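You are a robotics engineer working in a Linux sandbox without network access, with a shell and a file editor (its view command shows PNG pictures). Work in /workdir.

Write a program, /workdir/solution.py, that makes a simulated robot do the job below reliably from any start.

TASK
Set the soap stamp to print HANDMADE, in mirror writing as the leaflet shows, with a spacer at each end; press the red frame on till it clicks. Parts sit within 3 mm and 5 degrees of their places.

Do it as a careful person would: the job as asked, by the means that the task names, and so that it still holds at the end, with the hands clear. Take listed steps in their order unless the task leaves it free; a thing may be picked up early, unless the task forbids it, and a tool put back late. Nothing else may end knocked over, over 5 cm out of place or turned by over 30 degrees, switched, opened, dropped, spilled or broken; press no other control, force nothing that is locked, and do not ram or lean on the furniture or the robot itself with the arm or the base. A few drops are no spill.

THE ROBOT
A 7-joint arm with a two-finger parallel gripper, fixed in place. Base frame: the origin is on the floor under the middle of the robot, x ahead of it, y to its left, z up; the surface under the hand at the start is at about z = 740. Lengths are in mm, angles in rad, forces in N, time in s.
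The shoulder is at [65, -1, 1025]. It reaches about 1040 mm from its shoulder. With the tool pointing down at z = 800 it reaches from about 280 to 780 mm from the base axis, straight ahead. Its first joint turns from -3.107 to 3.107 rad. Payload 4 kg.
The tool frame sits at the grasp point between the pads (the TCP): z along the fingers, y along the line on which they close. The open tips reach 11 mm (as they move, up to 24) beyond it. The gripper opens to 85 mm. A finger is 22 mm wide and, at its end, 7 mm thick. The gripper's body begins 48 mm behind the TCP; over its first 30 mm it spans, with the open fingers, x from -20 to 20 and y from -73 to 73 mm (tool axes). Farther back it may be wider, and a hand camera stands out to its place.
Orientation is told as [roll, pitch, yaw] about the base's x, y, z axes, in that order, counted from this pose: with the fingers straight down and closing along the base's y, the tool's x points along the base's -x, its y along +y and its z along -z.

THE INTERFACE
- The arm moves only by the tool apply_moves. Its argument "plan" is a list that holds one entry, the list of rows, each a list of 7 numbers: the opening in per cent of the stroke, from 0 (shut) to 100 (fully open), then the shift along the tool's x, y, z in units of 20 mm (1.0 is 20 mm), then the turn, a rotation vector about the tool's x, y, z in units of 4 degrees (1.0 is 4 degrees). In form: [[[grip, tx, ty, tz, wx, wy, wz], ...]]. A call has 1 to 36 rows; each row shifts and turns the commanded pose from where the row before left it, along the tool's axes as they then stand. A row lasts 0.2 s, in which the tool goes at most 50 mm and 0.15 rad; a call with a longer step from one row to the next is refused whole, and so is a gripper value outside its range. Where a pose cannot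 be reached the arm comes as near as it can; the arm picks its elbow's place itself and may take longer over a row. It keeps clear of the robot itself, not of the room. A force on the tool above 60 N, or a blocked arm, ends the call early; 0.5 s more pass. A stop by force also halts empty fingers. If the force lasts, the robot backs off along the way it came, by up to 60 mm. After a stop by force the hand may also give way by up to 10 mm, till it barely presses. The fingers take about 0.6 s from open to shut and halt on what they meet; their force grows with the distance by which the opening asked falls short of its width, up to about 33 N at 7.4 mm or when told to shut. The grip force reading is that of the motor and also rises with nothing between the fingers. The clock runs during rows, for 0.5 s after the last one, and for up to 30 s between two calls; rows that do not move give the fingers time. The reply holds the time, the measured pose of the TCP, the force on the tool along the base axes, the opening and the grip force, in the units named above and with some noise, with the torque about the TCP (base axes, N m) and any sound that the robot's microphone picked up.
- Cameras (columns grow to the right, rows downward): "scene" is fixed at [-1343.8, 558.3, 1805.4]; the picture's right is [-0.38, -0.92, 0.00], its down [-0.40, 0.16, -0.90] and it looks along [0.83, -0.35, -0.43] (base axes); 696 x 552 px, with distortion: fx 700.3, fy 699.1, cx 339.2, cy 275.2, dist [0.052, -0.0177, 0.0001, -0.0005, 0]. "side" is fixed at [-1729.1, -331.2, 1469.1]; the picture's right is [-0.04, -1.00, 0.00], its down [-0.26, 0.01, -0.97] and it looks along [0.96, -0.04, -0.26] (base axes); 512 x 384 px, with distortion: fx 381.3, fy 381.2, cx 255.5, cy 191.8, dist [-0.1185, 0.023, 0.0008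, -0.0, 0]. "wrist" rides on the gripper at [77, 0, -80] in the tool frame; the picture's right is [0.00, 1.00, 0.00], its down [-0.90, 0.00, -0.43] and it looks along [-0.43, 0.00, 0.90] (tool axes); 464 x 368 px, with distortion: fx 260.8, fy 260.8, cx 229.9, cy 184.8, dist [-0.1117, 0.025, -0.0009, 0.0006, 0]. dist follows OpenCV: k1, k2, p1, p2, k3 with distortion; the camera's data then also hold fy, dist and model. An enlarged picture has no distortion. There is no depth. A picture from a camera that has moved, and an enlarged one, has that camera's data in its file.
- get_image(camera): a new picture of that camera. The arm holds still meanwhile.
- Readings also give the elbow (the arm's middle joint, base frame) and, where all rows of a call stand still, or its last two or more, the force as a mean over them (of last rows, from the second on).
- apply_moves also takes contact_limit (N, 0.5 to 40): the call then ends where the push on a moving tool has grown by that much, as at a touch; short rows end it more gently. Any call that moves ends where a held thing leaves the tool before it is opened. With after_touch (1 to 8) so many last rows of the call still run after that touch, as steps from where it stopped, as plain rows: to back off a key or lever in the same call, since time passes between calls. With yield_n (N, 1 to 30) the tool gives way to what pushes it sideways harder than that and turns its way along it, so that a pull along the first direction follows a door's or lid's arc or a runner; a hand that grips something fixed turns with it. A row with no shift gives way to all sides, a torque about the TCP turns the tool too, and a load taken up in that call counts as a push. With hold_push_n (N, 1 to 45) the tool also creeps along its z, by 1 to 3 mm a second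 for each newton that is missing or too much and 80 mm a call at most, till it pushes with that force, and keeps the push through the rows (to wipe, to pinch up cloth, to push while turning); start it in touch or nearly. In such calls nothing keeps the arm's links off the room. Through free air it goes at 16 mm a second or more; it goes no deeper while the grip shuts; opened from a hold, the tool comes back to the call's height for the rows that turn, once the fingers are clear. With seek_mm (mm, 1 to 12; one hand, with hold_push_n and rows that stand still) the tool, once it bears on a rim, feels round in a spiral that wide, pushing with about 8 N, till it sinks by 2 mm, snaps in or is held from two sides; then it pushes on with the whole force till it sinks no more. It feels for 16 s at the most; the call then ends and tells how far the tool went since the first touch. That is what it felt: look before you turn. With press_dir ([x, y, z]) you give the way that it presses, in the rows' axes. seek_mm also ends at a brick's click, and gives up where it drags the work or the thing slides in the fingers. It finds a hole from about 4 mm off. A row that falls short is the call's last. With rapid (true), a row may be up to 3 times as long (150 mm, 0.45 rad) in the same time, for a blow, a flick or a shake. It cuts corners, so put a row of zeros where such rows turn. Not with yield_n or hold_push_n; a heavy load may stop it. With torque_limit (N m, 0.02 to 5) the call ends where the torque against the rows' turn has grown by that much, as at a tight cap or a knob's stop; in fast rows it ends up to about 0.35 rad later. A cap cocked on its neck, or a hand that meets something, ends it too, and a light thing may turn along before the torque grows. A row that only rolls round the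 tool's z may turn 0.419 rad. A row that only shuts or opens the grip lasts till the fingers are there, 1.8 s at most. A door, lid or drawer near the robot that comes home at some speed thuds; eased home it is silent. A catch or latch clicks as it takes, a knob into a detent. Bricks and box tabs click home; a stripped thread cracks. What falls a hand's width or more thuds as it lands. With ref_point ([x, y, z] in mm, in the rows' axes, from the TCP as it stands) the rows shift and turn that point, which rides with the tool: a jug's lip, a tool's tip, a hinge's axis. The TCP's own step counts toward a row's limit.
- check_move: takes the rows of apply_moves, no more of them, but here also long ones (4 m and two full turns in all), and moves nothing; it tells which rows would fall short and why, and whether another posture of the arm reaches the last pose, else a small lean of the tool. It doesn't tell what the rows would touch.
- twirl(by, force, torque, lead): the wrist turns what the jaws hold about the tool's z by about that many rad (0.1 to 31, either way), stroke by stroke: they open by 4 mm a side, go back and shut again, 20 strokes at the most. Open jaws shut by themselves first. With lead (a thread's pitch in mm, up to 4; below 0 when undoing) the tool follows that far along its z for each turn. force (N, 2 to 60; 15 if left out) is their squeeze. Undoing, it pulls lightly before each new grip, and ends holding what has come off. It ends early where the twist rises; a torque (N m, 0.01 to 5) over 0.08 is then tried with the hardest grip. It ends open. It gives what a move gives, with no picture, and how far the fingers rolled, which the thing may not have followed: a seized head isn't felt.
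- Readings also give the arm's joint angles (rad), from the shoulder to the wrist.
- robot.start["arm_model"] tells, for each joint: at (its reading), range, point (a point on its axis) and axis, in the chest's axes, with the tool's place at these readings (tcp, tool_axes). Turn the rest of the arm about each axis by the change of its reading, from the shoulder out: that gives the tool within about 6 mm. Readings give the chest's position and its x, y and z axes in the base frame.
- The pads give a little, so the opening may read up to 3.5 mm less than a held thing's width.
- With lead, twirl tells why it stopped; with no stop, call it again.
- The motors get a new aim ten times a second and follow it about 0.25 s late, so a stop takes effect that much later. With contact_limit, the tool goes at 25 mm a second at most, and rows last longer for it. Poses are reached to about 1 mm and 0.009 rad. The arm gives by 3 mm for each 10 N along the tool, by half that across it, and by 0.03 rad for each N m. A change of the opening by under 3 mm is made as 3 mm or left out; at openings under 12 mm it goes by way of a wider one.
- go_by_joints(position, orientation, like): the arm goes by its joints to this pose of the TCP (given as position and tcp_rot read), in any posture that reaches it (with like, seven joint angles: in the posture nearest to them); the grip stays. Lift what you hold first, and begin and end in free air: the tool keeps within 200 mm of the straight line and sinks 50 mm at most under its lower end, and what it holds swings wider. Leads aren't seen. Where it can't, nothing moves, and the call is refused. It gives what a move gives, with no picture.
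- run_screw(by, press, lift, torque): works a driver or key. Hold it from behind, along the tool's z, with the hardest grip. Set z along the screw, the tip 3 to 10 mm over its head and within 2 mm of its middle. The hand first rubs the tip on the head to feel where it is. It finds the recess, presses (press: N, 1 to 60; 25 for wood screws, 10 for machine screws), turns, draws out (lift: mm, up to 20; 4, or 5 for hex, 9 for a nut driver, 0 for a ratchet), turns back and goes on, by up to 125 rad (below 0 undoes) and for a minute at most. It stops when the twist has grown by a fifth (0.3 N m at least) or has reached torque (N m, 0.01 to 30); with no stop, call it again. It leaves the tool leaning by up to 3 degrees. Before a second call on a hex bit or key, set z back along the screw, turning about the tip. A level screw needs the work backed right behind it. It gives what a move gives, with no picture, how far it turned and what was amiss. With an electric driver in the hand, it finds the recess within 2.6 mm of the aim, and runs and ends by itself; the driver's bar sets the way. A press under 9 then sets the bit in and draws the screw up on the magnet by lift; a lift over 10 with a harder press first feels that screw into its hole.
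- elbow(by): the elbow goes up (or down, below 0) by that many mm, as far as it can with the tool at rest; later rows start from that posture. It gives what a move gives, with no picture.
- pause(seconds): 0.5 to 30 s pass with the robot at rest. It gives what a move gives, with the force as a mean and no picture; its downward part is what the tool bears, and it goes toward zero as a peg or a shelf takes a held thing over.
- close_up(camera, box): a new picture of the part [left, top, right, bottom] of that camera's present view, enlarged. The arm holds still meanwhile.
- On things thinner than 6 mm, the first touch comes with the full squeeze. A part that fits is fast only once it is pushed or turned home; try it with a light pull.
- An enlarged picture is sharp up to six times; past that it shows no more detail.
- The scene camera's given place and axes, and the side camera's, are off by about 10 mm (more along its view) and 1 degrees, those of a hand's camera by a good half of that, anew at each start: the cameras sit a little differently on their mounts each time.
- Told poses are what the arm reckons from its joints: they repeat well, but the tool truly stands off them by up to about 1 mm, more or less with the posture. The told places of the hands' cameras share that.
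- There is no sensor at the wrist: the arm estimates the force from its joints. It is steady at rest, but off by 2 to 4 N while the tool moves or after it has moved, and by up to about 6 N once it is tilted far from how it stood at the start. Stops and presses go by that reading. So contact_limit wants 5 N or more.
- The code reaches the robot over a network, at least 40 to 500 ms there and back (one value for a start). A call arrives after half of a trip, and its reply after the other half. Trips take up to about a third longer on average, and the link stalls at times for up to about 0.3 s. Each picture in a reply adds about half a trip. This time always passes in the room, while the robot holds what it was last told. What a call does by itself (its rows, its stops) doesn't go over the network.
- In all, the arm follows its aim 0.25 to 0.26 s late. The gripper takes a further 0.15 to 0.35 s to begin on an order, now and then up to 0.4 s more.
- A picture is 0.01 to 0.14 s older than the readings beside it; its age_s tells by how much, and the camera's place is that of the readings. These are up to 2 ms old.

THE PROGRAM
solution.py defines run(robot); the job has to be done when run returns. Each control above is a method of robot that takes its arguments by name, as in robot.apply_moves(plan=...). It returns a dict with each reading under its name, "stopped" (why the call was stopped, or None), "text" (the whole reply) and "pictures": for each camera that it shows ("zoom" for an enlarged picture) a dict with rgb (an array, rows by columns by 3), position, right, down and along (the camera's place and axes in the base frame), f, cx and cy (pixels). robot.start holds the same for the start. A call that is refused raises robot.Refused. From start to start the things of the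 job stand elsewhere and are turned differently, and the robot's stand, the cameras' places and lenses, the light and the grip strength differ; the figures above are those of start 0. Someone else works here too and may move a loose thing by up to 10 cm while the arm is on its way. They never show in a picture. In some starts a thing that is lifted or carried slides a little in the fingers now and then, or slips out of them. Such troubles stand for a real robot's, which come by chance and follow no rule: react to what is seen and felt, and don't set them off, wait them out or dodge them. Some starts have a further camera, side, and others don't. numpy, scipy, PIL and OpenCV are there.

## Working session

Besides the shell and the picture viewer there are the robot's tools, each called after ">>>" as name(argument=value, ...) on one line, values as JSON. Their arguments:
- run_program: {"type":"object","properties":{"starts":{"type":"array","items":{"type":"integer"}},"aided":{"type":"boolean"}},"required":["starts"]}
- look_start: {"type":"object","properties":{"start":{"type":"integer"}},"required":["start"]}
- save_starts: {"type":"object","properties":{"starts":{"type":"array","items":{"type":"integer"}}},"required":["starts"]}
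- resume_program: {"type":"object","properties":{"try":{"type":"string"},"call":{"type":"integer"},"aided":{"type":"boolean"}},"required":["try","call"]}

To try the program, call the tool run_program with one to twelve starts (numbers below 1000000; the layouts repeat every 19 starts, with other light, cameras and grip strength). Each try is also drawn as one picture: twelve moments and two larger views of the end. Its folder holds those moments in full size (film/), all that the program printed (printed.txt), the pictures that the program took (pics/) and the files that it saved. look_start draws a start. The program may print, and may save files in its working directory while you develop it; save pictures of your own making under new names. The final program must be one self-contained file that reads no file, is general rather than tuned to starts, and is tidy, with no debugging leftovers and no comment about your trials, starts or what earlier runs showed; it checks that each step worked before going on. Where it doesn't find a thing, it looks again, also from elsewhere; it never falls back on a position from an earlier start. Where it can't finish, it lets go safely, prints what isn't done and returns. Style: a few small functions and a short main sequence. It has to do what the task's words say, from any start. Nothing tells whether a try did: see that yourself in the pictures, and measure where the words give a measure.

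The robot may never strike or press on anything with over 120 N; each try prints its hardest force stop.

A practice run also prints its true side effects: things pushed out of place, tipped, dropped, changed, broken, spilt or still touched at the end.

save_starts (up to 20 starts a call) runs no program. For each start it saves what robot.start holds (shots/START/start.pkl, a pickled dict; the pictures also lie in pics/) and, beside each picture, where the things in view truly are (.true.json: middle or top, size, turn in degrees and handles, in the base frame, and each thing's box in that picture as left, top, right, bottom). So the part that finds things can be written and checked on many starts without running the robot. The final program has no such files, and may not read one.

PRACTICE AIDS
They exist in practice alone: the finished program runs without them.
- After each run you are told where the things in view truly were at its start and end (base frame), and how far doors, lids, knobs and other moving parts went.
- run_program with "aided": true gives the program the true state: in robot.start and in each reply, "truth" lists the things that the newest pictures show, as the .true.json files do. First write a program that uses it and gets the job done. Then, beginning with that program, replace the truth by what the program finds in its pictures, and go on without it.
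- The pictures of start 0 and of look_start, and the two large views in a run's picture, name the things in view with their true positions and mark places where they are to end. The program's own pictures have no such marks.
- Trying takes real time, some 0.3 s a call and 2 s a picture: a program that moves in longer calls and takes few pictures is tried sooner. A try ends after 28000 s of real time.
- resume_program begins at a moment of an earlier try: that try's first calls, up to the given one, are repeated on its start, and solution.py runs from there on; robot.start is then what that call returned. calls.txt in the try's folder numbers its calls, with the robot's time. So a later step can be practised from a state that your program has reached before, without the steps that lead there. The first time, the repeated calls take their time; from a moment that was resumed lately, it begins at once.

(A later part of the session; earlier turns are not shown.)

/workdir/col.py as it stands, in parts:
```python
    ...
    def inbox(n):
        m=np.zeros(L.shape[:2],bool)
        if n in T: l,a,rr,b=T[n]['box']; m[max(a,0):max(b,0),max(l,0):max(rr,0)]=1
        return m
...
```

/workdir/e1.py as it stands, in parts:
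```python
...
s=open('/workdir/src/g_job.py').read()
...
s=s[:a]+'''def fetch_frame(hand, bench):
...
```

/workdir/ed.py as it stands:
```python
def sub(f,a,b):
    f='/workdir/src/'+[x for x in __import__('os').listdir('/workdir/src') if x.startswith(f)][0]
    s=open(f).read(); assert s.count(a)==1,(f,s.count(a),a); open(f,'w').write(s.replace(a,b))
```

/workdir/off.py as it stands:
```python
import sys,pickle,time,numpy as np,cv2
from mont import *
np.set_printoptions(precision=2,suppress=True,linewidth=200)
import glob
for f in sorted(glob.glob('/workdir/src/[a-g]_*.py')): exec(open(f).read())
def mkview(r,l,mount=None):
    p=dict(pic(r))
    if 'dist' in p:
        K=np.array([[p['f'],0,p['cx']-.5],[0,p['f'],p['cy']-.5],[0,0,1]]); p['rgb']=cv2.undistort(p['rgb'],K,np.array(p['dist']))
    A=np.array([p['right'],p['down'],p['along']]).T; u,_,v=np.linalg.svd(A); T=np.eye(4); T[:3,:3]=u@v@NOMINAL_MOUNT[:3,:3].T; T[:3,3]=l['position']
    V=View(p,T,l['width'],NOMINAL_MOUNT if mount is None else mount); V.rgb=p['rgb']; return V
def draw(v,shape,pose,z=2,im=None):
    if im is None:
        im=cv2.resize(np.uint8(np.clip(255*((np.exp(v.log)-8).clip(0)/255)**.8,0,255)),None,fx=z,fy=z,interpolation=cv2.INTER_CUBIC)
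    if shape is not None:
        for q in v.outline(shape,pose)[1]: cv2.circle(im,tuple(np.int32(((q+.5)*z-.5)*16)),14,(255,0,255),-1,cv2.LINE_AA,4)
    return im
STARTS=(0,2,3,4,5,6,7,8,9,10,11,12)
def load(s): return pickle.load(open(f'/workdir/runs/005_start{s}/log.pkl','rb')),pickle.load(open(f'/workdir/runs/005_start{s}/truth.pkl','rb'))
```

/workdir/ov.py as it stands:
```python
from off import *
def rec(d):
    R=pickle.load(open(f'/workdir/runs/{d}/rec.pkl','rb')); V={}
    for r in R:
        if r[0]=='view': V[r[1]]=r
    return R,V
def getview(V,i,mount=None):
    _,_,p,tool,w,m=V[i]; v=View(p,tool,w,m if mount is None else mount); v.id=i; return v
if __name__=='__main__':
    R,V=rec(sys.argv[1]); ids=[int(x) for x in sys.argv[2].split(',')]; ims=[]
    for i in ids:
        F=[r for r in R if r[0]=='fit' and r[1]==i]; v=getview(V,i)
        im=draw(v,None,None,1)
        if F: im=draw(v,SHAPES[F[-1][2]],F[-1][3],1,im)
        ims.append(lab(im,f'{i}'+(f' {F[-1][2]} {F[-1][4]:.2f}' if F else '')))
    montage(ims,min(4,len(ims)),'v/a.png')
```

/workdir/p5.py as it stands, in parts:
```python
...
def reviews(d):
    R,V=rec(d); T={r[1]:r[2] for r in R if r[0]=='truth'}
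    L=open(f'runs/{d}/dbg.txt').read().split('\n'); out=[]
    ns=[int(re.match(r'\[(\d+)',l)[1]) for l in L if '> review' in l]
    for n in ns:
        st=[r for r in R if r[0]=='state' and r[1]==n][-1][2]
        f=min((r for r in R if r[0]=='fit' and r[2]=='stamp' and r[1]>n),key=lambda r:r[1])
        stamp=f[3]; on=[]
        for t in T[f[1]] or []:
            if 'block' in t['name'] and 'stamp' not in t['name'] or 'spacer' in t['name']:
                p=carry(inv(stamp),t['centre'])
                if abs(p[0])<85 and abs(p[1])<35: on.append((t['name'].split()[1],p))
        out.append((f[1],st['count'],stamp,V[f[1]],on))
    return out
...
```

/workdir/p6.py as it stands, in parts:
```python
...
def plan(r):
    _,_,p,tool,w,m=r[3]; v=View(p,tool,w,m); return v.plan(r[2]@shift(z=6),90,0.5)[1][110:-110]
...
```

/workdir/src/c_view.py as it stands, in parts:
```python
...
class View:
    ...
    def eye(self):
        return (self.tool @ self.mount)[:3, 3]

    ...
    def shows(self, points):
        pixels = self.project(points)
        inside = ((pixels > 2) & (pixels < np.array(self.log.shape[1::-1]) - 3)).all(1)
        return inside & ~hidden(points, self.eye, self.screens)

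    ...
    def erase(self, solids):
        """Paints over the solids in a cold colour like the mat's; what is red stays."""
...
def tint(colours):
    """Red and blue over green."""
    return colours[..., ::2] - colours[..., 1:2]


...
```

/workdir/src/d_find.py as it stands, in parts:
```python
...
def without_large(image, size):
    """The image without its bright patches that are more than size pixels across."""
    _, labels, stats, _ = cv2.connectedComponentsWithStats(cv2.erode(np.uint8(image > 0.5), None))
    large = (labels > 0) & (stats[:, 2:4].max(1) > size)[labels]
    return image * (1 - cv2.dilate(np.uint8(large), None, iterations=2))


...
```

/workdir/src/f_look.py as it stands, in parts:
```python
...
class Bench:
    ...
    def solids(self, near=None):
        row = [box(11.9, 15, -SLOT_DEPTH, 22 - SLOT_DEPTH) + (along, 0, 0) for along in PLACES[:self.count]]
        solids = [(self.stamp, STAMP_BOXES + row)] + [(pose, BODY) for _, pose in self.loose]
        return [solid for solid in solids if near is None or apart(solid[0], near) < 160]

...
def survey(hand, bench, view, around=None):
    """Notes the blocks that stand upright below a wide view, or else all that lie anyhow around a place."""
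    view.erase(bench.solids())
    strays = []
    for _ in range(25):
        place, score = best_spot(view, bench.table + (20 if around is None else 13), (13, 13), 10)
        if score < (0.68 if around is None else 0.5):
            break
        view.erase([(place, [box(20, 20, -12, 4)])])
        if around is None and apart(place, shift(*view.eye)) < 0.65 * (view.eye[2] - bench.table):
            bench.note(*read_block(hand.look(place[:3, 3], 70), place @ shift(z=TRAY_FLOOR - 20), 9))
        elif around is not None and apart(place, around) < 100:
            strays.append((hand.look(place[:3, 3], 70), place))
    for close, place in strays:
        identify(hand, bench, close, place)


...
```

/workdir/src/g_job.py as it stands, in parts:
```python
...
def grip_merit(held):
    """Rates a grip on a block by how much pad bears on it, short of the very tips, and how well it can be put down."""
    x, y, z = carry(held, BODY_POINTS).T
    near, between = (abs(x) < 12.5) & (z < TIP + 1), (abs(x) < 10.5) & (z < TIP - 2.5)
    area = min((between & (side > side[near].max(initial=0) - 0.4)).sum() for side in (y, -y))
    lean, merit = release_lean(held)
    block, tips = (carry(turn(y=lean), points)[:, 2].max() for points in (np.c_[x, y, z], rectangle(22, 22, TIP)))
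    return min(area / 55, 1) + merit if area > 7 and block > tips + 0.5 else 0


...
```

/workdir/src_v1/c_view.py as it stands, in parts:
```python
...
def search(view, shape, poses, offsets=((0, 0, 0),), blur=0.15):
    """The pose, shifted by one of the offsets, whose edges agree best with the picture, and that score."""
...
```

```bash
cd /workdir && sed -i "s/if n in T: l,a/if 'box' in T.get(n,{}): l,a/" col.py && python3 col.py
```

```text
start mat tray steel frame matG hand
11 [-0.2  -0.01] [nan nan] [-0.02  0.14] [nan nan] 161 [-0.03  0.15] tray-mat nan steel-mat 0.18
81 [-0.29 -0.18] [-0.14  0.16] [ 0.02 -0.05] [nan nan] 168 [ 0.04 -0.08] tray-mat 0.15 steel-mat 0.31
44 [-0.3  -0.14] [-0.14  0.22] [0.05 0.01] [0.77 0.01] 120 [ 0.09 -0.03] tray-mat 0.16 steel-mat 0.34
69 [-0.3  -0.14] [-0.2   0.22] [ 0.02 -0.01] [nan nan] 183 [ 0.02 -0.02] tray-mat 0.10 steel-mat 0.32
58 [-0.3  -0.21] [-0.13  0.16] [ 0.05 -0.07] [ 0.96 -0.07] 115 [ 0.08 -0.13] tray-mat 0.17 steel-mat 0.36
30 [-0.31 -0.13] [-0.12  0.18] [0.02 0.01] [nan nan] 161 [ 0.03 -0.01] tray-mat 0.19 steel-mat 0.33
16 [-0.31 -0.13] [-0.2   0.22] [ 0.   -0.03] [ 0.85 -0.  ] 156 [ 0.04 -0.07] tray-mat 0.11 steel-mat 0.32
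73 [-0.31 -0.17] [-0.17  0.19] [ 0.03 -0.04] [nan nan] 143 [ 0.04 -0.07] tray-mat 0.14 steel-mat 0.34
70 [-0.32 -0.15] [-0.18  0.2 ] [ 0.03 -0.03] [nan nan] 169 [ 0.03 -0.05] tray-mat 0.14 steel-mat 0.35
60 [-0.32 -0.21] [-0.19  0.2 ] [ 0.04 -0.06] [ 0.92 -0.07] 114 [ 0.08 -0.12] tray-mat 0.13 steel-mat 0.36
64 [-0.32 -0.2 ] [-0.18  0.17] [ 0.03 -0.06] [nan nan] 160 [ 0.02 -0.1 ] tray-mat 0.14 steel-mat 0.35
24 [-0.32 -0.1 ] [-0.17  0.26] [-0.02  0.05] [0.68 0.1 ] 117 [ 0.05 -0.  ] tray-mat 0.15 steel-mat 0.30
32 [-0.32 -0.16] [-0.21  0.23] [ 0.05 -0.02] [ 0.93 -0.02] 118 [ 0.04 -0.05] tray-mat 0.12 steel-mat 0.37
75 [-0.33 -0.18] [-0.2   0.21] [ 0.03 -0.04] [ 0.86 -0.02] 130 [ 0.05 -0.09] tray-mat 0.13 steel-mat 0.35
43 [-0.33 -0.23] [-0.21  0.15] [nan nan] [nan nan] 181 [ 0.02 -0.13] tray-mat 0.12 steel-mat nan
0 [-0.33 -0.19] [-0.14  0.16] [ 0.03 -0.03] [ 0.75 -0.05] 115 [ 0.05 -0.08] tray-mat 0.19 steel-mat 0.36
40 [-0.33 -0.16] [-0.17  0.19] [-0.02 -0.02] [ 0.75 -0.02] 140 [ 0.02 -0.04] tray-mat 0.16 steel-mat 0.31
9 [-0.33 -0.14] [-0.15  0.2 ] [ 0.04 -0.01] [nan nan] 132 [ 0.05 -0.04] tray-mat 0.18 steel-mat 0.37
18 [-0.34 -0.18] [-0.21  0.21] [ 0.02 -0.02] [ 0.87 -0.04] 135 [ 0.06 -0.08] tray-mat 0.13 steel-mat 0.36
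55 [-0.34 -0.18] [-0.21  0.2 ] [ 0.03 -0.04] [ 0.85 -0.05] 119 [ 0.07 -0.1 ] tray-mat 0.12 steel-mat 0.37
87 [-0.34 -0.15] [-0.21  0.22] [-0.02 -0.01] [ 0.86 -0.03] 163 [ 0.01 -0.02] tray-mat 0.12 steel-mat 0.32
56 [-0.34 -0.18] [-0.24  0.22] [ 0.01 -0.03] [ 0.91 -0.02] 162 [ 0.02 -0.07] tray-mat 0.10 steel-mat 0.35
79 [-0.34 -0.1 ] [-0.17  0.25] [0.02 0.03] [0.79 0.02] 157 [ 0.02 -0.02] tray-mat 0.17 steel-mat 0.36
38 [-0.34 -0.17] [-0.18  0.22] [ 0.01 -0.02] [nan nan] 102 [ 0.04 -0.07] tray-mat 0.16 steel-mat 0.36
3 [-0.34 -0.13] [-0.21  0.24] [ 0.01 -0.  ] [0.84 0.02] 116 [ 0.06 -0.08] tray-mat 0.13 steel-mat 0.35
85 [-0.34 -0.15] [-0.19  0.23] [nan nan] [nan nan] 124 [ 0.04 -0.05] tray-mat 0.15 steel-mat nan
66 [-0.34 -0.14] [-0.2   0.23] [nan nan] [nan nan] 145 [ 0.02 -0.04] tray-mat 0.14 steel-mat nan
68 [-0.35 -0.18] [-0.23  0.2 ] [ 0.02 -0.05] [nan nan] 127 [ 0.   -0.04] tray-mat 0.12 steel-mat 0.36
86 [-0.35 -0.14] [-0.19  0.22] [-0.01  0.  ] [0.78 0.  ] 146 [ 0.03 -0.04] tray-mat 0.15 steel-mat 0.34
2 [-0.35 -0.12] [-0.25  0.26] [-0.01  0.02] [0.86 0.02] 169 [-0.01 -0.03] tray-mat 0.10 steel-mat 0.33
72 [-0.35 -0.13] [-0.21  0.24] [0.02 0.  ] [ 0.91 -0.03] 144 [ 0.01 -0.03] tray-mat 0.14 steel-mat 0.37
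51 [-0.35 -0.16] [-0.24  0.21] [-0.01 -0.03] [nan nan] 160 [-0.   -0.04] tray-mat 0.11 steel-mat 0.34
42 [-0.35 -0.12] [-0.21  0.26] [0.02 0.01] [0.85 0.01] 129 [ 0.05 -0.03] tray-mat 0.14 steel-mat 0.37
20 [-0.35 -0.14] [-0.19  0.21] [nan nan] [nan nan] 148 [ 0.06 -0.08] tray-mat 0.16 steel-mat nan
14 [-0.35 -0.14] [-0.24  0.25] [-0.01  0.02] [0.86 0.02] 138 [ 0.02 -0.05] tray-mat 0.11 steel-mat 0.35
65 [-0.35 -0.12] [nan nan] [-0.02  0.  ] [0.76 0.05] 148 [ 0.02 -0.04] tray-mat nan steel-mat 0.34
61 [-0.36 -0.13] [-0.19  0.21] [-0.03  0.03] [ 0.75 -0.02] 131 [ 0.03 -0.04] tray-mat 0.17 steel-mat 0.33
48 [-0.36 -0.11] [-0.19  0.23] [-0.03  0.04] [0.77 0.02] 129 [-0.02  0.03] tray-mat 0.17 steel-mat 0.33
5 [-0.36 -0.12] [-0.19  0.2 ] [-0.03 -0.  ] [nan nan] 176 [-0.06  0.02] tray-mat 0.17 steel-mat 0.33
1 [-0.36 -0.18] [-0.25  0.22] [ 0.   -0.03] [ 0.92 -0.06] 121 [-0.   -0.07] tray-mat 0.12 steel-mat 0.37
7 [-0.36 -0.16] [-0.2   0.22] [ 0.01 -0.02] [ 0.79 -0.01] 113 [ 0.02 -0.09] tray-mat 0.16 steel-mat 0.37
74 [-0.36 -0.14] [-0.23  0.25] [0.01 0.  ] [nan nan] 129 [ 0.02 -0.03] tray-mat 0.14 steel-mat 0.38
49 [-0.36 -0.13] [-0.23  0.25] [-0.01  0.  ] [nan nan] 141 [ 0.01 -0.03] tray-mat 0.13 steel-mat 0.36
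53 [-0.37 -0.1 ] [-0.21  0.22] [nan nan] [nan nan] 166 [-0.03  0.02] tray-mat 0.16 steel-mat nan
12 [-0.37 -0.17] [nan nan] [ 0.01 -0.02] [ 0.87 -0.  ] 130 [ 0.03 -0.1 ] tray-mat nan steel-mat 0.38
26 [-0.37 -0.14] [-0.22  0.23] [-0.02  0.01] [nan nan] 124 [-0.03 -0.02] tray-mat 0.15 steel-mat 0.35
59 [-0.37 -0.17] [-0.23  0.22] [-0.01 -0.02] [ 0.92 -0.06] 106 [ 0.   -0.06] tray-mat 0.15 steel-mat 0.37
22 [-0.38 -0.11] [-0.24  0.26] [-0.03  0.03] [0.8  0.03] 145 [ 0.   -0.01] tray-mat 0.13 steel-mat 0.35
41 [-0.38 -0.1 ] [-0.23  0.28] [-0.01  0.03] [nan nan] 147 [-0.   -0.01] tray-mat 0.15 steel-mat 0.37
46 [-0.38 -0.12] [-0.24  0.25] [nan nan] [nan nan] 153 [-0.01 -0.02] tray-mat 0.14 steel-mat nan
67 [-0.38 -0.14] [-0.22  0.24] [ 0.   -0.01] [nan nan] 114 [-0.03 -0.01] tray-mat 0.16 steel-mat 0.38
62 [-0.38 -0.13] [-0.25  0.27] [-0.03 -0.  ] [nan nan] 131 [-0.04 -0.03] tray-mat 0.13 steel-mat 0.35
17 [-0.38 -0.13] [-0.23  0.24] [-0.03  0.01] [0.61 0.01] 127 [-0.   -0.03] tray-mat 0.15 steel-mat 0.35
47 [-0.38 -0.12] [-0.24  0.27] [-0.02  0.03] [ 0.86 -0.  ] 115 [-0.01 -0.01] tray-mat 0.14 steel-mat 0.37
36 [-0.38 -0.14] [-0.26  0.26] [-0.01  0.  ] [0.77 0.17] 128 [-0.03 -0.05] tray-mat 0.12 steel-mat 0.38
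82 [-0.38 -0.1 ] [-0.19  0.23] [-0.04  0.03] [0.64 0.03] 149 [-0.01  0.  ] tray-mat 0.19 steel-mat 0.34
77 [-0.38 -0.1 ] [-0.2   0.23] [-0.04  0.02] [nan nan] 151 [-0.03 -0.02] tray-mat 0.18 steel-mat 0.34
80 [-0.39 -0.13] [-0.21  0.2 ] [-0.03 -0.  ] [nan nan] 130 [-0.01 -0.07] tray-mat 0.17 steel-mat 0.36
15 [-0.39 -0.1 ] [-0.25  0.28] [-0.05  0.07] [0.81 0.05] 112 [-0.02  0.01] tray-mat 0.14 steel-mat 0.33
13 [-0.39 -0.15] [-0.27  0.24] [-0.03 -0.  ] [nan nan] 138 [-0.01 -0.05] tray-mat 0.12 steel-mat 0.36
6 [-0.39 -0.16] [-0.26  0.21] [-0.02 -0.03] [ 0.75 -0.02] 141 [-0.01 -0.07] tray-mat 0.13 steel-mat 0.37
84 [-0.39 -0.1 ] [-0.28  0.27] [-0.06  0.01] [0.8  0.05] 148 [-0.02 -0.01] tray-mat 0.12 steel-mat 0.34
63 [-0.39 -0.12] [-0.23  0.23] [-0.03  0.02] [0.69 0.03] 132 [ 0.02 -0.06] tray-mat 0.17 steel-mat 0.36
83 [-0.4  -0.15] [-0.26  0.24] [-0.03 -0.01] [ 0.84 -0.03] 128 [-0.03 -0.05] tray-mat 0.14 steel-mat 0.36
10 [-0.4  -0.11] [-0.25  0.26] [-0.03  0.02] [0.83 0.07] 133 [-0.03 -0.01] tray-mat 0.14 steel-mat 0.37
76 [-0.4  -0.12] [-0.24  0.23] [-0.05  0.04] [0.68 0.03] 133 [-0.03 -0.03] tray-mat 0.17 steel-mat 0.35
45 [-0.41 -0.14] [-0.25  0.23] [-0.03  0.01] [ 0.79 -0.  ] 121 [-0.03 -0.03] tray-mat 0.15 steel-mat 0.37
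57 [-0.41 -0.11] [-0.26  0.27] [nan nan] [nan nan] 118 [-0.03 -0.01] tray-mat 0.15 steel-mat nan
88 [-0.41 -0.12] [-0.3   0.27] [-0.03  0.01] [0.85 0.04] 145 [-0.03 -0.03] tray-mat 0.11 steel-mat 0.38
34 [-0.41 -0.08] [-0.21  0.23] [-0.04  0.04] [nan nan] 144 [-0.06  0.02] tray-mat 0.20 steel-mat 0.37
28 [-0.41 -0.07] [-0.19  0.22] [-0.04  0.04] [nan nan] 146 [-0.03  0.01] tray-mat 0.22 steel-mat 0.36
78 [-0.41 -0.14] [-0.27  0.22] [-0.03  0.01] [ 0.82 -0.01] 116 [-0.02 -0.04] tray-mat 0.13 steel-mat 0.38
8 [-0.41 -0.14] [-0.3   0.26] [-0.06  0.04] [0.85 0.01] 145 [-0.01 -0.06] tray-mat 0.11 steel-mat 0.35
50 [-0.41 -0.09] [nan nan] [-0.07  0.02] [0.77 0.08] 137 [-0.04  0.  ] tray-mat nan steel-mat 0.34
4 [-0.41 -0.11] [-0.28  0.27] [-0.06  0.03] [0.84 0.  ] 129 [-0.07 -0.01] tray-mat 0.13 steel-mat 0.35
54 [-0.41 -0.15] [-0.27  0.24] [-0.07  0.03] [0.79 0.01] 111 [-0.04 -0.02] tray-mat 0.14 steel-mat 0.34
71 [-0.42 -0.15] [-0.23  0.19] [-0.05  0.01] [nan nan] 131 [-0.07 -0.02] tray-mat 0.19 steel-mat 0.36
52 [-0.42 -0.04] [nan nan] [-0.09  0.04] [0.77 0.09] 147 [-0.1   0.11] tray-mat nan steel-mat 0.33
39 [-0.46 -0.05] [-0.28  0.27] [-0.1   0.07] [nan nan] 156 [-0.13  0.07] tray-mat 0.18 steel-mat 0.36
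```

```bash
cd /workdir && cp -r src src_v3 && python3 - <<'E'
from ed import sub
sub('d', '''def best_spot(view, level, size, gap, red=False):
''', '''def beside_mat(colours, shown):
    """Tints counted from the green mat's, which rids them of the camera's colour cast."""
    tints = tint(colours)
    green = shown & (abs(tints - MAT_TINT).max(2) < 0.2)
    return tints - np.median(np.r_[tints[green], [MAT_TINT] * 100], axis=0)


def best_spot(view, level, size, gap, red=False):
''')
sub('d', '''    warmth = np.where(shown, tint(colours)[..., 0], -0.15)
    thing, redness = np.clip((warmth + 0.2) / 0.14, 0, 1), np.clip((warmth - 0.25) / 0.2, 0, 1)
    wanted = np.where(shown, redness, 0.4) if red else without_large(thing - redness, (max(size) + 60) / 2)
''', '''    tints = beside_mat(colours, shown)
    thing = np.where(shown, np.clip((tints @ (1, -0.4) - 0.1) / 0.13, 0, 1), 0.36)  # blue trays count as mat
    redness = np.clip((tints[..., 0] - 0.61) / 0.2, 0, 1) * shown
    wanted = np.where(shown, redness, 0.4) if red else without_large(thing - redness, (max(size) + 60) / 2)
''')
sub('d', '''    tints = cv2.blur(tint(colours), (3, 3))
    mat = shown & (abs(tints - np.median(tints[shown & (tints[..., 0] < -0.2)], axis=0)).max(2) < 0.16)
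''', '''    mat = shown & (abs(cv2.blur(beside_mat(colours, shown), (3, 3))).max(2) < 0.16)
''')
sub('d', '''FREE = (3, 3, 3, 5, 5, 5)  # and for one that lies anyhow
''', '''FREE = (3, 3, 3, 5, 5, 5)  # and for one that lies anyhow
MAT_TINT = (-0.36, -0.14)
''')
E
cat > q1.py <<'E'
import sys, glob, json, os, pickle, numpy as np, cv2
np.set_printoptions(precision=2, suppress=True, linewidth=200)
def load(d):
    g={}
    for f in sorted(glob.glob(f'/workdir/{d}/[a-g]_*.py')): exec(open(f).read(), g)
    return g
G=[load('src_v3'), load('src')]
def layout(s):
    T=[]
    for k in range(s%19,89,19):
        for f in glob.glob(f'shots/{k}/pics/*true.json'):
            for e in json.load(open(f))['things']:
                if 'centre' in e and not any(e['centre']==o['centre'] for o in T): T.append(e)
    return T
for d in sorted(sum((glob.glob('runs/'+p) for p in sys.argv[1:]), [])):
    R=pickle.load(open(d+'/rec.pkl','rb')); s=int(d.split('start')[1]); T=layout(s)
    blocks=[e for e in T if 'letter' in e['name'] or 'spacer' in e['name']]
    states=[r for r in R if r[0]=='state']
    log=open(d+'/dbg.txt',errors='ignore').read().split('\n')
    ids=sorted({int(l.split('best_spot v')[1].split()[0]) for l in log if 'best_spot' in l and '(13 13)' in l})
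    picks=[int(l[1:l.index(']')]) for l in log if '> pick' in l]
    ids=[i for i in ids if i<(picks+[999])[0]][:14]
    V={r[1]:r for r in R if r[0]=='view'}
    out=[[],[]]; fals=[0,0]; mats=[]
    for i in ids:
        for k,g in enumerate(G):
            v=g['View'](*V[i][2:]); found=[]
            if k: 
                p,c,sh=v.plan(g['shift'](*v.eye[:2],759),320,2); mats.append((g['tint'](c)-g['beside_mat'](c,sh))[0,0])
            for _ in range(25):
                pl,sc=g['best_spot'](v,759.5,(13,13),10)
                if sc<0.4: break
                v.erase([(pl,[g['box'](20,20,-12,4)])]); found.append((pl[:2,3],sc))
            lim=0.65*(v.eye[2]-740)
            for e in blocks:
                c=np.array(e['centre'])
                if np.hypot(*(c[:2]-v.eye[:2]))<lim-10 and v.shows(c+g['rectangle'](30,30,0)).all():
                    m=[(sc,np.hypot(*(p-c[:2]))) for p,sc in found if np.hypot(*(p-c[:2]))<12]
                    out[k].append(('spacer' in e['name'],*max(m,default=(0,0))))
            fals[k]+=sum(sc>0.68 and np.hypot(*(p-v.eye[:2]))<lim and min(np.hypot(*(p-e['centre'][:2])) for e in blocks)>12 for p,sc in found)
    def st(o):
        o=np.array(o,float).reshape(-1,3); f=lambda x: '%.2f/%.2f(%d)'%(x.min(),np.median(x),len(x)) if len(x) else '-'
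        return f'sp {f(o[o[:,0]==1,1])} let {f(o[o[:,0]==0,1])} err {o[:,2].max(initial=0):.1f}'
    mats=np.array(mats).reshape(-1,2)
    print(d[5:], '| old', st(out[0]), fals[0], '| new', st(out[1]), fals[1], '| mat', mats.mean(0), np.ptp(mats,axis=0) if len(mats) else '', flush=True)
E
python3 q1.py '027_*' '022_*' '021_*' '019_*' '018_*'
```

```text
018_start15 | old sp 0.85/0.89(2) let 0.97/0.98(6) err 5.4 0 | new sp 0.95/0.95(2) let 0.98/0.98(6) err 4.4 0 | mat [-0.39 -0.1 ] [0.01 0.02]
018_start16 | old sp 0.90/0.90(1) let 0.96/0.97(4) err 4.8 0 | new sp 0.93/0.93(1) let 0.98/0.98(4) err 4.4 0 | mat [-0.33 -0.13] [0. 0.]
018_start17 | old sp - let 0.98/0.98(1) err 3.9 0 | new sp - let 0.98/0.98(1) err 3.9 0 | mat [-0.38 -0.13] [0. 0.]
018_start18 | old sp 0.70/0.75(2) let 0.73/0.78(6) err 6.3 0 | new sp 0.88/0.91(2) let 0.98/0.98(6) err 6.3 0 | mat [-0.34 -0.17] [0.   0.02]
019_start1 | old sp 0.65/0.72(2) let 0.87/0.89(2) err 4.2 0 | new sp 0.91/0.93(2) let 0.98/0.98(2) err 5.5 0 | mat [-0.37 -0.18] [0. 0.]
019_start12 | old sp 0.95/0.95(2) let 0.97/0.97(1) err 5.3 0 | new sp 0.93/0.94(2) let 0.98/0.98(1) err 5.3 0 | mat [-0.37 -0.17] [0.01 0.  ]
019_start13 | old sp 0.86/0.87(2) let 0.98/0.98(6) err 4.5 0 | new sp 0.86/0.87(2) let 0.98/0.99(6) err 4.6 0 | mat [-0.39 -0.15] [0. 0.]
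019_start8 | old sp 0.86/0.86(1) let - err 0.9 0 | new sp 0.88/0.88(1) let - err 3.8 0 | mat [-0.41 -0.14] [0. 0.]
021_start19 | old sp 0.85/0.85(1) let 0.97/0.97(1) err 5.4 0 | new sp 0.93/0.93(1) let 0.99/0.99(1) err 5.4 0 | mat [-0.36 -0.12] [0. 0.]
021_start21 | old sp 0.81/0.85(2) let 0.87/0.92(6) err 4.7 0 | new sp 0.91/0.92(2) let 0.98/0.98(6) err 4.7 0 | mat [-0.37 -0.17] [0. 0.]
021_start23 | old sp 0.85/0.87(2) let 0.97/0.98(3) err 5.0 0 | new sp 0.94/0.95(2) let 0.98/0.99(3) err 6.6 0 | mat [-0.39 -0.1 ] [0.   0.04]
021_start25 | old sp 0.75/0.75(1) let 0.00/0.34(2) err 6.6 0 | new sp 0.97/0.97(1) let 0.97/0.98(2) err 5.6 1 | mat [-0.34 -0.14] [0.   0.01]
021_start27 | old sp 0.91/0.91(1) let - err 5.3 0 | new sp 0.90/0.90(1) let - err 2.5 0 | mat [-0.37 -0.11] [0. 0.]
021_start29 | old sp 0.60/0.70(4) let 0.85/0.87(6) err 3.9 0 | new sp 0.89/0.90(4) let 0.98/0.98(6) err 4.2 0 | mat [-0.47 -0.09] [0.01 0.01]
021_start31 | old sp 0.84/0.85(2) let 0.98/0.98(1) err 3.2 0 | new sp 0.93/0.93(2) let 0.99/0.99(1) err 4.4 0 | mat [-0.44 -0.07] [0. 0.]
021_start33 | old sp 0.86/0.87(2) let 0.97/0.98(4) err 2.4 0 | new sp 0.88/0.89(2) let 0.98/0.98(4) err 4.3 0 | mat [-0.4  -0.08] [0. 0.]
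022_start29 | old sp 0.59/0.70(4) let 0.81/0.90(6) err 2.8 0 | new sp 0.88/0.90(4) let 0.98/0.98(6) err 4.8 0 | mat [-0.47 -0.09] [0.01 0.01]
022_start35 | old sp 0.93/0.93(1) let 0.96/0.96(4) err 4.9 0 | new sp 0.95/0.95(1) let 0.98/0.98(4) err 5.8 0 | mat [-0.41 -0.08] [0.01 0.  ]
022_start37 | old sp 0.63/0.67(2) let 0.00/0.00(6) err 6.1 0 | new sp 0.93/0.93(2) let 0.97/0.98(6) err 4.9 0 | mat [-0.33 -0.21] [0.01 0.  ]
022_start39 | old sp 0.74/0.74(1) let 0.74/0.85(18) err 6.0 0 | new sp 0.91/0.91(1) let 0.88/0.97(18) err 6.6 0 | mat [-0.47 -0.06] [0.02 0.01]
027_start28 | old sp 0.88/0.89(2) let 0.96/0.97(4) err 5.4 0 | new sp 0.92/0.92(2) let 0.98/0.98(4) err 6.0 0 | mat [-0.42 -0.08] [0. 0.]
027_start39 | old sp 0.74/0.75(2) let 0.88/0.88(2) err 3.4 0 | new sp 0.89/0.92(2) let 0.98/0.98(2) err 4.0 0 | mat [-0.47 -0.06] [0.   0.01]
027_start40 | old sp 0.00/0.38(2) let 0.86/0.92(6) err 5.0 0 | new sp 0.93/0.95(2) let 0.98/0.98(6) err 3.7 0 | mat [-0.33 -0.15] [0.01 0.01]
027_start41 | old sp 0.77/0.83(2) let 0.91/0.95(6) err 4.3 0 | new sp 0.88/0.91(2) let 0.98/0.98(6) err 4.9 0 | mat [-0.38 -0.1 ] [0. 0.]
027_start42 | old sp 0.69/0.70(2) let 0.82/0.86(4) err 7.4 0 | new sp 0.93/0.93(2) let 0.98/0.98(4) err 6.9 0 | mat [-0.35 -0.12] [0. 0.]
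027_start43 | old sp 0.00/0.34(4) let 0.76/0.90(15) err 6.2 1 | new sp 0.89/0.94(4) let 0.90/0.98(15) err 6.8 1 | mat [-0.35 -0.24] [0.   0.01]
027_start44 | old sp 0.00/0.00(4) let 0.00/0.00(28) err 6.8 0 | new sp 0.94/0.96(4) let 0.90/0.98(28) err 5.6 5 | mat [-0.29 -0.14] [0.02 0.01]
027_start45 | old sp 0.90/0.90(1) let - err 1.5 0 | new sp 0.91/0.91(1) let - err 1.5 0 | mat [-0.4  -0.14] [0. 0.]
027_start49 | old sp 0.80/0.82(2) let 0.95/0.97(5) err 5.4 0 | new sp 0.99/0.99(2) let 0.98/0.98(5) err 4.8 0 | mat [-0.36 -0.13] [0.   0.01]
027_start50 | old sp 0.85/0.86(2) let 0.97/0.97(1) err 4.4 0 | new sp 0.90/0.91(2) let 0.98/0.98(1) err 3.2 0 | mat [-0.41 -0.09] [0. 0.]
027_start57 | old sp 0.93/0.93(1) let 0.98/0.98(1) err 3.8 0 | new sp 0.93/0.93(1) let 0.99/0.99(1) err 3.3 0 | mat [-0.4  -0.11] [0. 0.]
027_start65 | old sp 0.91/0.91(1) let - err 6.3 0 | new sp 0.88/0.88(1) let - err 2.0 0 | mat [-0.37 -0.13] [0. 0.]
```

```bash
cd /workdir && cat > q2.py <<'E'
import sys
exec(open('q1.py').read().split("for d in sorted")[0])
for d in sorted(sum((glob.glob('runs/'+p) for p in sys.argv[1:]), [])):
    R=pickle.load(open(d+'/rec.pkl','rb')); log=open(d+'/dbg.txt',errors='ignore').read().split('\n')
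    V={r[1]:r for r in R if r[0]=='view'}; S=[r for r in R if r[0]=='state']; TR={r[1]:r[2] for r in R if r[0]=='truth'}
    res=[]; seen=set()
    for l in log:
        if 'best_spot' not in l: continue
        i=int(l.split('best_spot v')[1].split()[0]); level=float(l.split('best_spot v')[1].split()[1])
        if i in seen: continue
        seen.add(i)
        kind='stamp' if '(160 52)' in l else 'frame' if '(156 40)' in l else 'stray' if level<756 else None
        if not kind or (kind=='stray' and not TR.get(i)): continue
        o=[]
        for g in G:
            v=g['View'](*V[i][2:]); b=g['Bench'](); vars(b).update([s for s in S if s[1]<=i][-1][2])
            if kind!='stamp': v.erase(b.solids() if kind=='frame' else b.solids()[:1])
            if kind=='stray':
                found=[]
                for _ in range(14):
                    pl,sc=g['best_spot'](v,level,(13,13),10)
                    if sc<0.4: break
                    v.erase([(pl,[g['box'](20,20,-12,4)])]); found.append((pl[:2,3],sc))
                tr=TR[i]['things'] if isinstance(TR[i],dict) else TR[i]
                odd=[e for e in tr if ('letter' in e['name'] or 'spacer' in e['name']) and e['centre'][2]<758 and (e.get('tilt',0)>5 or e['centre'][2]<753.5)]
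                o.append(' '.join('%s:%.2f'%(e['name'][:8].replace('letter ',''),max([sc for p,sc in found if np.hypot(*(p-e['centre'][:2]))<14],default=0)) for e in odd))
            else:
                pl,sc=g['best_spot'](v,level,(160,52) if kind=='stamp' else (156,40),5,red=kind=='frame'); o.append((pl,sc))
        if kind=='stray':
            if o[0]: res.append(f'stray{i}[{o[0]} > {o[1]}]')
        elif max(o[0][1],o[1][1])>0.3: res.append('%s%d %.2f>%.2f d%.0f'%(kind,i,o[0][1],o[1][1],G[0]['apart'](o[0][0],o[1][0])))
    print(d[5:], ' | '.join(res[:14]), flush=True)
E
python3 q2.py '027_*' '022_*' '019_*' '018_*' '021_*'
```

```text
018_start15 stamp2 0.98>1.00 d0 | stamp28 0.98>1.00 d0 | frame555 0.77>0.95 d0 | frame576 0.77>0.95 d0 | frame598 0.43>0.42 d2 | frame636 0.71>0.91 d0 | frame662 0.86>0.84 d2
018_start16 stamp2 0.94>0.94 d0 | stamp4 1.00>1.00 d0 | stray652[a:0.91 m:1.00 d:0.95 n:0.91 > a:0.96 m:1.00 d:1.00 n:0.96] | frame895 0.38>0.48 d2 | frame899 0.60>0.94 d2 | frame920 0.69>0.97 d0
018_start17 stamp2 0.99>1.00 d0 | frame622 0.46>0.48 d0 | frame626 0.79>0.96 d0
018_start18 stamp2 1.00>1.00 d0 | stray86[e:0.82 m:0.85 > e:0.95 m:1.00] | stray181[e:0.68 m:0.00 > e:0.93 m:0.00] | stray183[e:0.86 m:0.95 > e:0.94 m:0.99] | stray295[d:1.00 m:0.89 > d:1.00 m:0.93] | stray337[d:0.96 m:0.95 > d:1.00 m:0.99] | stray417[m:0.95 > m:0.98] | stray506[m:0.94 > m:0.98] | stray529[m:0.92 > m:0.95] | frame758 0.58>0.83 d7 | frame762 0.64>0.98 d2
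019_start1 stamp2 0.96>0.98 d0 | frame559 0.51>0.70 d0 | frame563 0.62>0.89 d3 | frame590 0.86>0.85 d0 | frame628 0.59>0.90 d0 | frame650 0.44>0.43 d3 | frame688 0.59>0.89 d2
019_start12 stamp2 0.99>0.99 d0 | frame555 0.68>0.73 d0 | frame559 0.79>0.92 d0 | frame563 0.53>0.68 d3 | frame569 0.53>0.54 d0 | frame573 0.52>0.57 d0 | frame577 0.35>0.43 d2 | frame581 0.59>0.70 d2 | frame585 0.76>0.95 d0
019_start13 stamp2 0.98>0.99 d0 | frame557 0.91>0.98 d0 | frame583 0.79>0.73 d0 | frame585 0.60>0.53 d2 | frame594 0.94>0.94 d0 | frame616 0.38>0.38 d0 | frame618 0.39>0.35 d3 | frame620 0.46>0.46 d0 | frame631 0.39>0.39 d0 | frame633 0.39>0.35 d3 | frame635 0.47>0.46 d0 | frame646 0.38>0.38 d0 | frame648 0.39>0.34 d3 | frame650 0.46>0.46 d0
019_start8 stamp2 0.92>0.94 d0 | stamp4 0.95>0.97 d2 | stray204[d:0.86 n:0.95 > d:0.88 n:0.42] | stray302[n:0.80 > n:0.80] | stray476[n:1.00 > n:0.82] | frame656 0.61>0.61 d0 | frame660 0.90>0.93 d0 | frame683 0.94>0.97 d0
021_start19 stamp2 0.99>0.99 d0 | frame325 0.64>0.74 d0 | frame329 0.71>0.93 d3
021_start21 stamp2 0.97>0.99 d0 | frame327 0.71>0.93 d0 | frame347 0.78>0.97 d0 | frame385 0.70>0.94 d0 | frame406 0.67>0.95 d0
021_start23 stamp2 0.97>0.99 d0 | frame354 0.87>0.94 d0
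021_start25 stamp2 1.00>1.00 d0 | frame325 0.59>0.76 d0 | frame329 0.52>0.92 d0
021_start27 stamp2 0.91>0.91 d2 | stamp4 0.98>0.98 d2 | frame321 0.56>0.59 d0 | frame325 0.83>0.91 d0
021_start29 stamp2 0.67>0.95 d4 | frame327 0.34>0.36 d0 | frame329 0.94>0.97 d0 | frame357 0.82>0.80 d3 | frame366 0.73>0.65 d2 | frame375 0.95>0.96 d0 | frame394 0.83>0.81 d3 | frame403 0.75>0.66 d3 | frame412 0.96>0.96 d0 | frame427 0.84>0.81 d2 | frame436 0.75>0.66 d2 | frame445 0.96>0.95 d3 | frame460 0.84>0.81 d3 | frame469 0.74>0.65 d3
021_start31 stamp2 0.98>1.00 d0 | frame325 0.77>0.77 d0 | frame329 0.96>0.96 d0
021_start33 stamp2 0.94>0.96 d0 | frame323 0.48>0.49 d0 | frame327 0.94>0.97 d0
022_start29 stamp2 0.67>0.95 d0 | frame345 0.35>0.37 d0 | frame347 0.93>0.97 d0 | frame369 0.47>0.47 d2 | frame395 0.94>0.97 d0 | frame428 0.94>0.97 d0 | frame461 0.94>0.97 d0 | frame494 0.95>0.97 d3
022_start35 stamp2 0.95>0.96 d3 | stamp4 0.99>1.00 d3 | frame394 0.50>0.51 d0 | frame398 0.88>0.92 d0 | frame420 0.39>0.38 d36 | frame422 0.46>0.46 d2 | frame448 0.87>0.91 d0 | frame486 0.86>0.85 d0
022_start37 stamp2 1.00>1.00 d0 | frame341 0.55>0.89 d3 | frame345 0.58>0.98 d0
022_start39 stamp2 0.97>1.00 d2
027_start28 stamp3 0.99>1.00 d2 | frame431 0.94>0.97 d0
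027_start39 stamp3 0.97>1.00 d2 | frame326 0.67>0.68 d0 | frame330 0.88>0.88 d0 | frame344 0.88>0.93 d0 | frame377 0.88>0.92 d0
027_start40 stamp3 1.00>1.00 d0 | frame344 0.42>0.88 d0
027_start41 stamp3 0.99>1.00 d0 | frame328 0.72>0.86 d6 | frame332 0.76>0.94 d0
027_start42 stamp3 0.97>0.98 d0 | frame353 0.70>0.92 d0
027_start43 stamp3 0.99>0.99 d0 | frame340 0.35>0.54 d6 | frame344 0.53>0.93 d0
027_start44 stamp3 1.00>1.00 d0
027_start45 stamp3 0.97>0.99 d2 | frame338 0.43>0.47 d0 | frame342 0.80>0.92 d2
027_start49 stamp3 0.99>1.00 d0 | stamp24 1.00>1.00 d0 | frame349 0.69>0.97 d0
027_start50 stamp3 0.99>1.00 d2 | frame326 0.72>0.73 d0 | frame330 0.96>0.98 d0
027_start57 stamp3 0.97>0.98 d2 | frame340 0.74>0.76 d0 | frame344 0.89>0.94 d0
027_start65 stamp3 0.93>0.94 d0 | stamp5 0.97>0.98 d0 | frame322 0.57>0.60 d2 | frame326 0.82>0.93 d0
```

```bash
cd /workdir && cat > q3.py <<'E'
import sys, glob, re, numpy as np
for d in sorted(sum((glob.glob('runs/'+p) for p in sys.argv[1:]), [])):
    log=open(d+'/dbg.txt',errors='ignore').read().split('\n'); m={}
    for l in log:
        if 'SEAT' in l: m.setdefault('seat'+('S' if 'spacer' in l else 'L')+('' if 'True' in l else '!'),[]).append(float(l.split()[-2]))
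        if '< settle' in l:
            n=re.search(r'\) (\w+) \[',l).group(1); n=n if len(n)>1 else 'letter'; m.setdefault(n,[]).append(float(l.strip().split()[-1].strip(')')))
        if 'HELD' in l: m.setdefault('held'+('F' if 'frame' in l else 'S' if 'spacer' in l else 'L'),[]).append(float(re.search(r'\] ([\d.-]+) at',l).group(1)))
        if '< read_block' in l and '(None' in l: m.setdefault('unread',[]).append(0)
        if 'TRI' in l: m.setdefault('tri',[]).append(float(l.split()[-1]))
    print(d[5:], ' '.join('%s %.2f/%.2f'%(k,min(v),np.median(v)) if k not in('tri','unread') else f'{k} {v}' for k,v in sorted(m.items())))
E
python3 q3.py '027_*' '021_*' | cut -c1-260
```

```text
021_start19 frame 0.96/0.97 heldF 0.92/0.92 heldL 0.82/0.83 heldS 0.68/0.71 letter 0.83/0.87 seatL 0.88/0.92 seatS 0.76/0.87 spacer 0.72/0.82 stamp 0.70/0.91 tri [0.97]
021_start21 frame 0.95/0.96 heldF 0.92/0.92 heldL 0.70/0.79 heldS 0.43/0.57 letter 0.83/0.89 seatL 0.86/0.90 seatS 0.82/0.88 spacer 0.59/0.73 stamp 0.70/0.91 tri [0.97, 0.97, 0.97, 0.97]
021_start23 frame 0.96/0.97 heldF 0.89/0.89 heldL 0.84/0.85 heldS 0.64/0.68 letter 0.80/0.89 seatL 0.89/0.92 seatS 0.83/0.88 spacer 0.62/0.73 stamp 0.89/0.91 tri [0.84, 0.97]
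021_start25 frame 0.97/0.97 heldF 0.88/0.88 heldL 0.68/0.78 heldS 0.64/0.65 letter 0.75/0.83 seatL 0.87/0.91 seatS 0.75/0.85 spacer 0.64/0.76 stamp 0.81/0.87 tri [0.97]
021_start27 frame 0.97/0.97 heldF 0.93/0.93 heldL 0.77/0.82 heldS 0.71/0.76 letter 0.77/0.83 seatL 0.84/0.92 seatS 0.78/0.84 spacer 0.64/0.68 stamp 0.52/0.84 tri [0.97]
021_start29 frame 0.95/0.96 heldF 0.84/0.85 heldL 0.82/0.84 heldS 0.68/0.72 letter 0.81/0.86 seatL 0.88/0.92 seatS 0.80/0.92 spacer 0.72/0.78 stamp 0.50/0.92 tri [0.97, 0.49, 0.36, 0.77, 0.52, 0.41, 0.74, 0.53, 0.35, 0.71, 0.53, 0.41, 0.76, 0.55, 0.34, 0.69, 0
021_start31 frame 0.96/0.97 heldF 0.91/0.91 heldL 0.80/0.81 heldS 0.68/0.72 letter 0.79/0.85 seatL 0.87/0.93 seatS 0.75/0.87 spacer 0.71/0.78 stamp 0.59/0.91 tri [0.97]
021_start33 frame 0.97/0.97 heldF 0.92/0.92 heldL 0.80/0.85 heldS 0.73/0.78 letter 0.79/0.88 seatL 0.89/0.93 seatS 0.81/0.89 spacer 0.65/0.79 stamp 0.63/0.92 tri [0.98]
027_start28 frame 0.96/0.97 heldF 0.89/0.89 heldL 0.82/0.84 heldS 0.67/0.70 letter 0.78/0.85 seatL 0.88/0.92 seatS 0.77/0.90 spacer 0.66/0.78 stamp 0.84/0.92 tri [0.81, 0.84, 0.8, 0.86, 0.97]
027_start39 frame 0.37/0.96 heldF 0.94/0.94 heldL 0.77/0.81 heldS 0.64/0.71 letter 0.80/0.86 seatL 0.89/0.91 seatS 0.81/0.86 spacer 0.68/0.76 stamp 0.74/0.92 tri [0.96, 0.97, 0.97]
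027_start40 frame 0.95/0.96 heldF 0.89/0.89 heldL 0.83/0.83 heldS 0.62/0.67 letter 0.75/0.82 seatL 0.86/0.91 seatS 0.78/0.83 spacer 0.58/0.68 stamp 0.85/0.88 tri [0.96]
027_start41 frame 0.96/0.96 heldF 0.92/0.92 heldL 0.80/0.83 heldS 0.66/0.71 letter 0.80/0.83 seatL 0.87/0.92 seatS 0.77/0.88 spacer 0.66/0.78 stamp 0.89/0.90 tri [0.97]
027_start42 frame 0.96/0.97 heldF 0.90/0.90 heldL 0.81/0.82 heldS 0.61/0.69 letter 0.75/0.86 seatL 0.87/0.93 seatS 0.79/0.85 spacer 0.59/0.73 stamp 0.68/0.91 tri [0.79, 0.97]
027_start43 frame 0.96/0.96 heldF 0.92/0.92 heldL 0.79/0.83 heldS 0.67/0.75 letter 0.75/0.84 seatL 0.88/0.91 seatS 0.74/0.85 spacer 0.71/0.76 stamp 0.58/0.85 tri [0.96]
027_start44 stamp 0.74/0.78 tri [0.73, 0.76, 0.78, 0.77, 0.77, 0.79, 0.78]
027_start45 frame 0.97/0.97 heldF 0.93/0.93 heldL 0.80/0.84 heldS 0.54/0.67 letter 0.81/0.84 seatL 0.87/0.93 seatS 0.83/0.87 spacer 0.03/0.72 stamp 0.91/0.92 tri [0.86, 0.97]
027_start49 frame 0.97/0.97 heldF 0.91/0.91 heldL 0.75/0.79 heldS 0.58/0.74 letter 0.75/0.85 seatL 0.87/0.92 seatS 0.79/0.88 spacer 0.56/0.67 stamp 0.77/0.89 tri [0.97]
027_start50 frame 0.97/0.97 heldF 0.94/0.94 heldL 0.80/0.83 heldS 0.74/0.78 letter 0.76/0.83 seatL 0.89/0.92 seatS 0.80/0.87 spacer 0.67/0.73 stamp 0.50/0.89 tri [0.97]
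027_start57 frame 0.96/0.97 heldF 0.89/0.89 heldL 0.75/0.79 heldS 0.61/0.63 letter 0.79/0.88 seatL 0.89/0.91 seatS 0.78/0.89 spacer 0.32/0.76 stamp 0.89/0.91 tri [0.72, 0.96]
027_start65 frame 0.96/0.96 heldF 0.91/0.91 heldL 0.74/0.82 heldS 0.66/0.71 letter 0.81/0.87 seatL 0.90/0.92 seatS 0.77/0.89 spacer 0.68/0.76 stamp 0.60/0.88 tri [0.97]
```

```bash
cd /workdir && for d in runs/027_* runs/021_*; do grep -a "< settle.* stamp " $d/dbg.txt | awk -v d=$d '{s=$NF+0; if (s<0.8) print d, $1, s}'; done | tr '\n' ';'; echo; for d in runs/027_* runs/021_*; do grep -a "< settle.* spacer " $d/dbg.txt | awk -v d=$d '{s=$NF+0; if (s<0.63) print d, $1, $4,$5, s}'; done; python3 ov.py 019_start8 204,476; cp v/a.png v/b.png
```

```text
runs/027_start39 [4] 0.74;runs/027_start42 [4] 0.68;runs/027_start43 [4] 0.58;runs/027_start44 [4] 0.74;runs/027_start49 [25] 0.77;runs/027_start50 [4] 0.5;runs/027_start65 [6] 0.6;runs/021_start19 [3] 0.7;runs/021_start21 [3] 0.7;runs/021_start27 [5] 0.52;runs/021_start29 [3] 0.5;runs/021_start31 [3] 0.59;runs/021_start33 [3] 0.63;
runs/027_start40 [43] (v43) spacer 0.58
runs/027_start40 [296] (v296) spacer 0.62
runs/027_start42 [40] (v40) spacer 0.59
runs/027_start42 [41] (v41) spacer 0.62
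runs/027_start45 [280] (v278 v280) 0.03
runs/027_start49 [63] (v63) spacer 0.56
runs/027_start57 [36] (v36) spacer 0.51
runs/027_start57 [280] (v280) spacer 0.32
runs/021_start21 [42] (v42) spacer 0.59
runs/021_start23 [39] (v39) spacer 0.62
```

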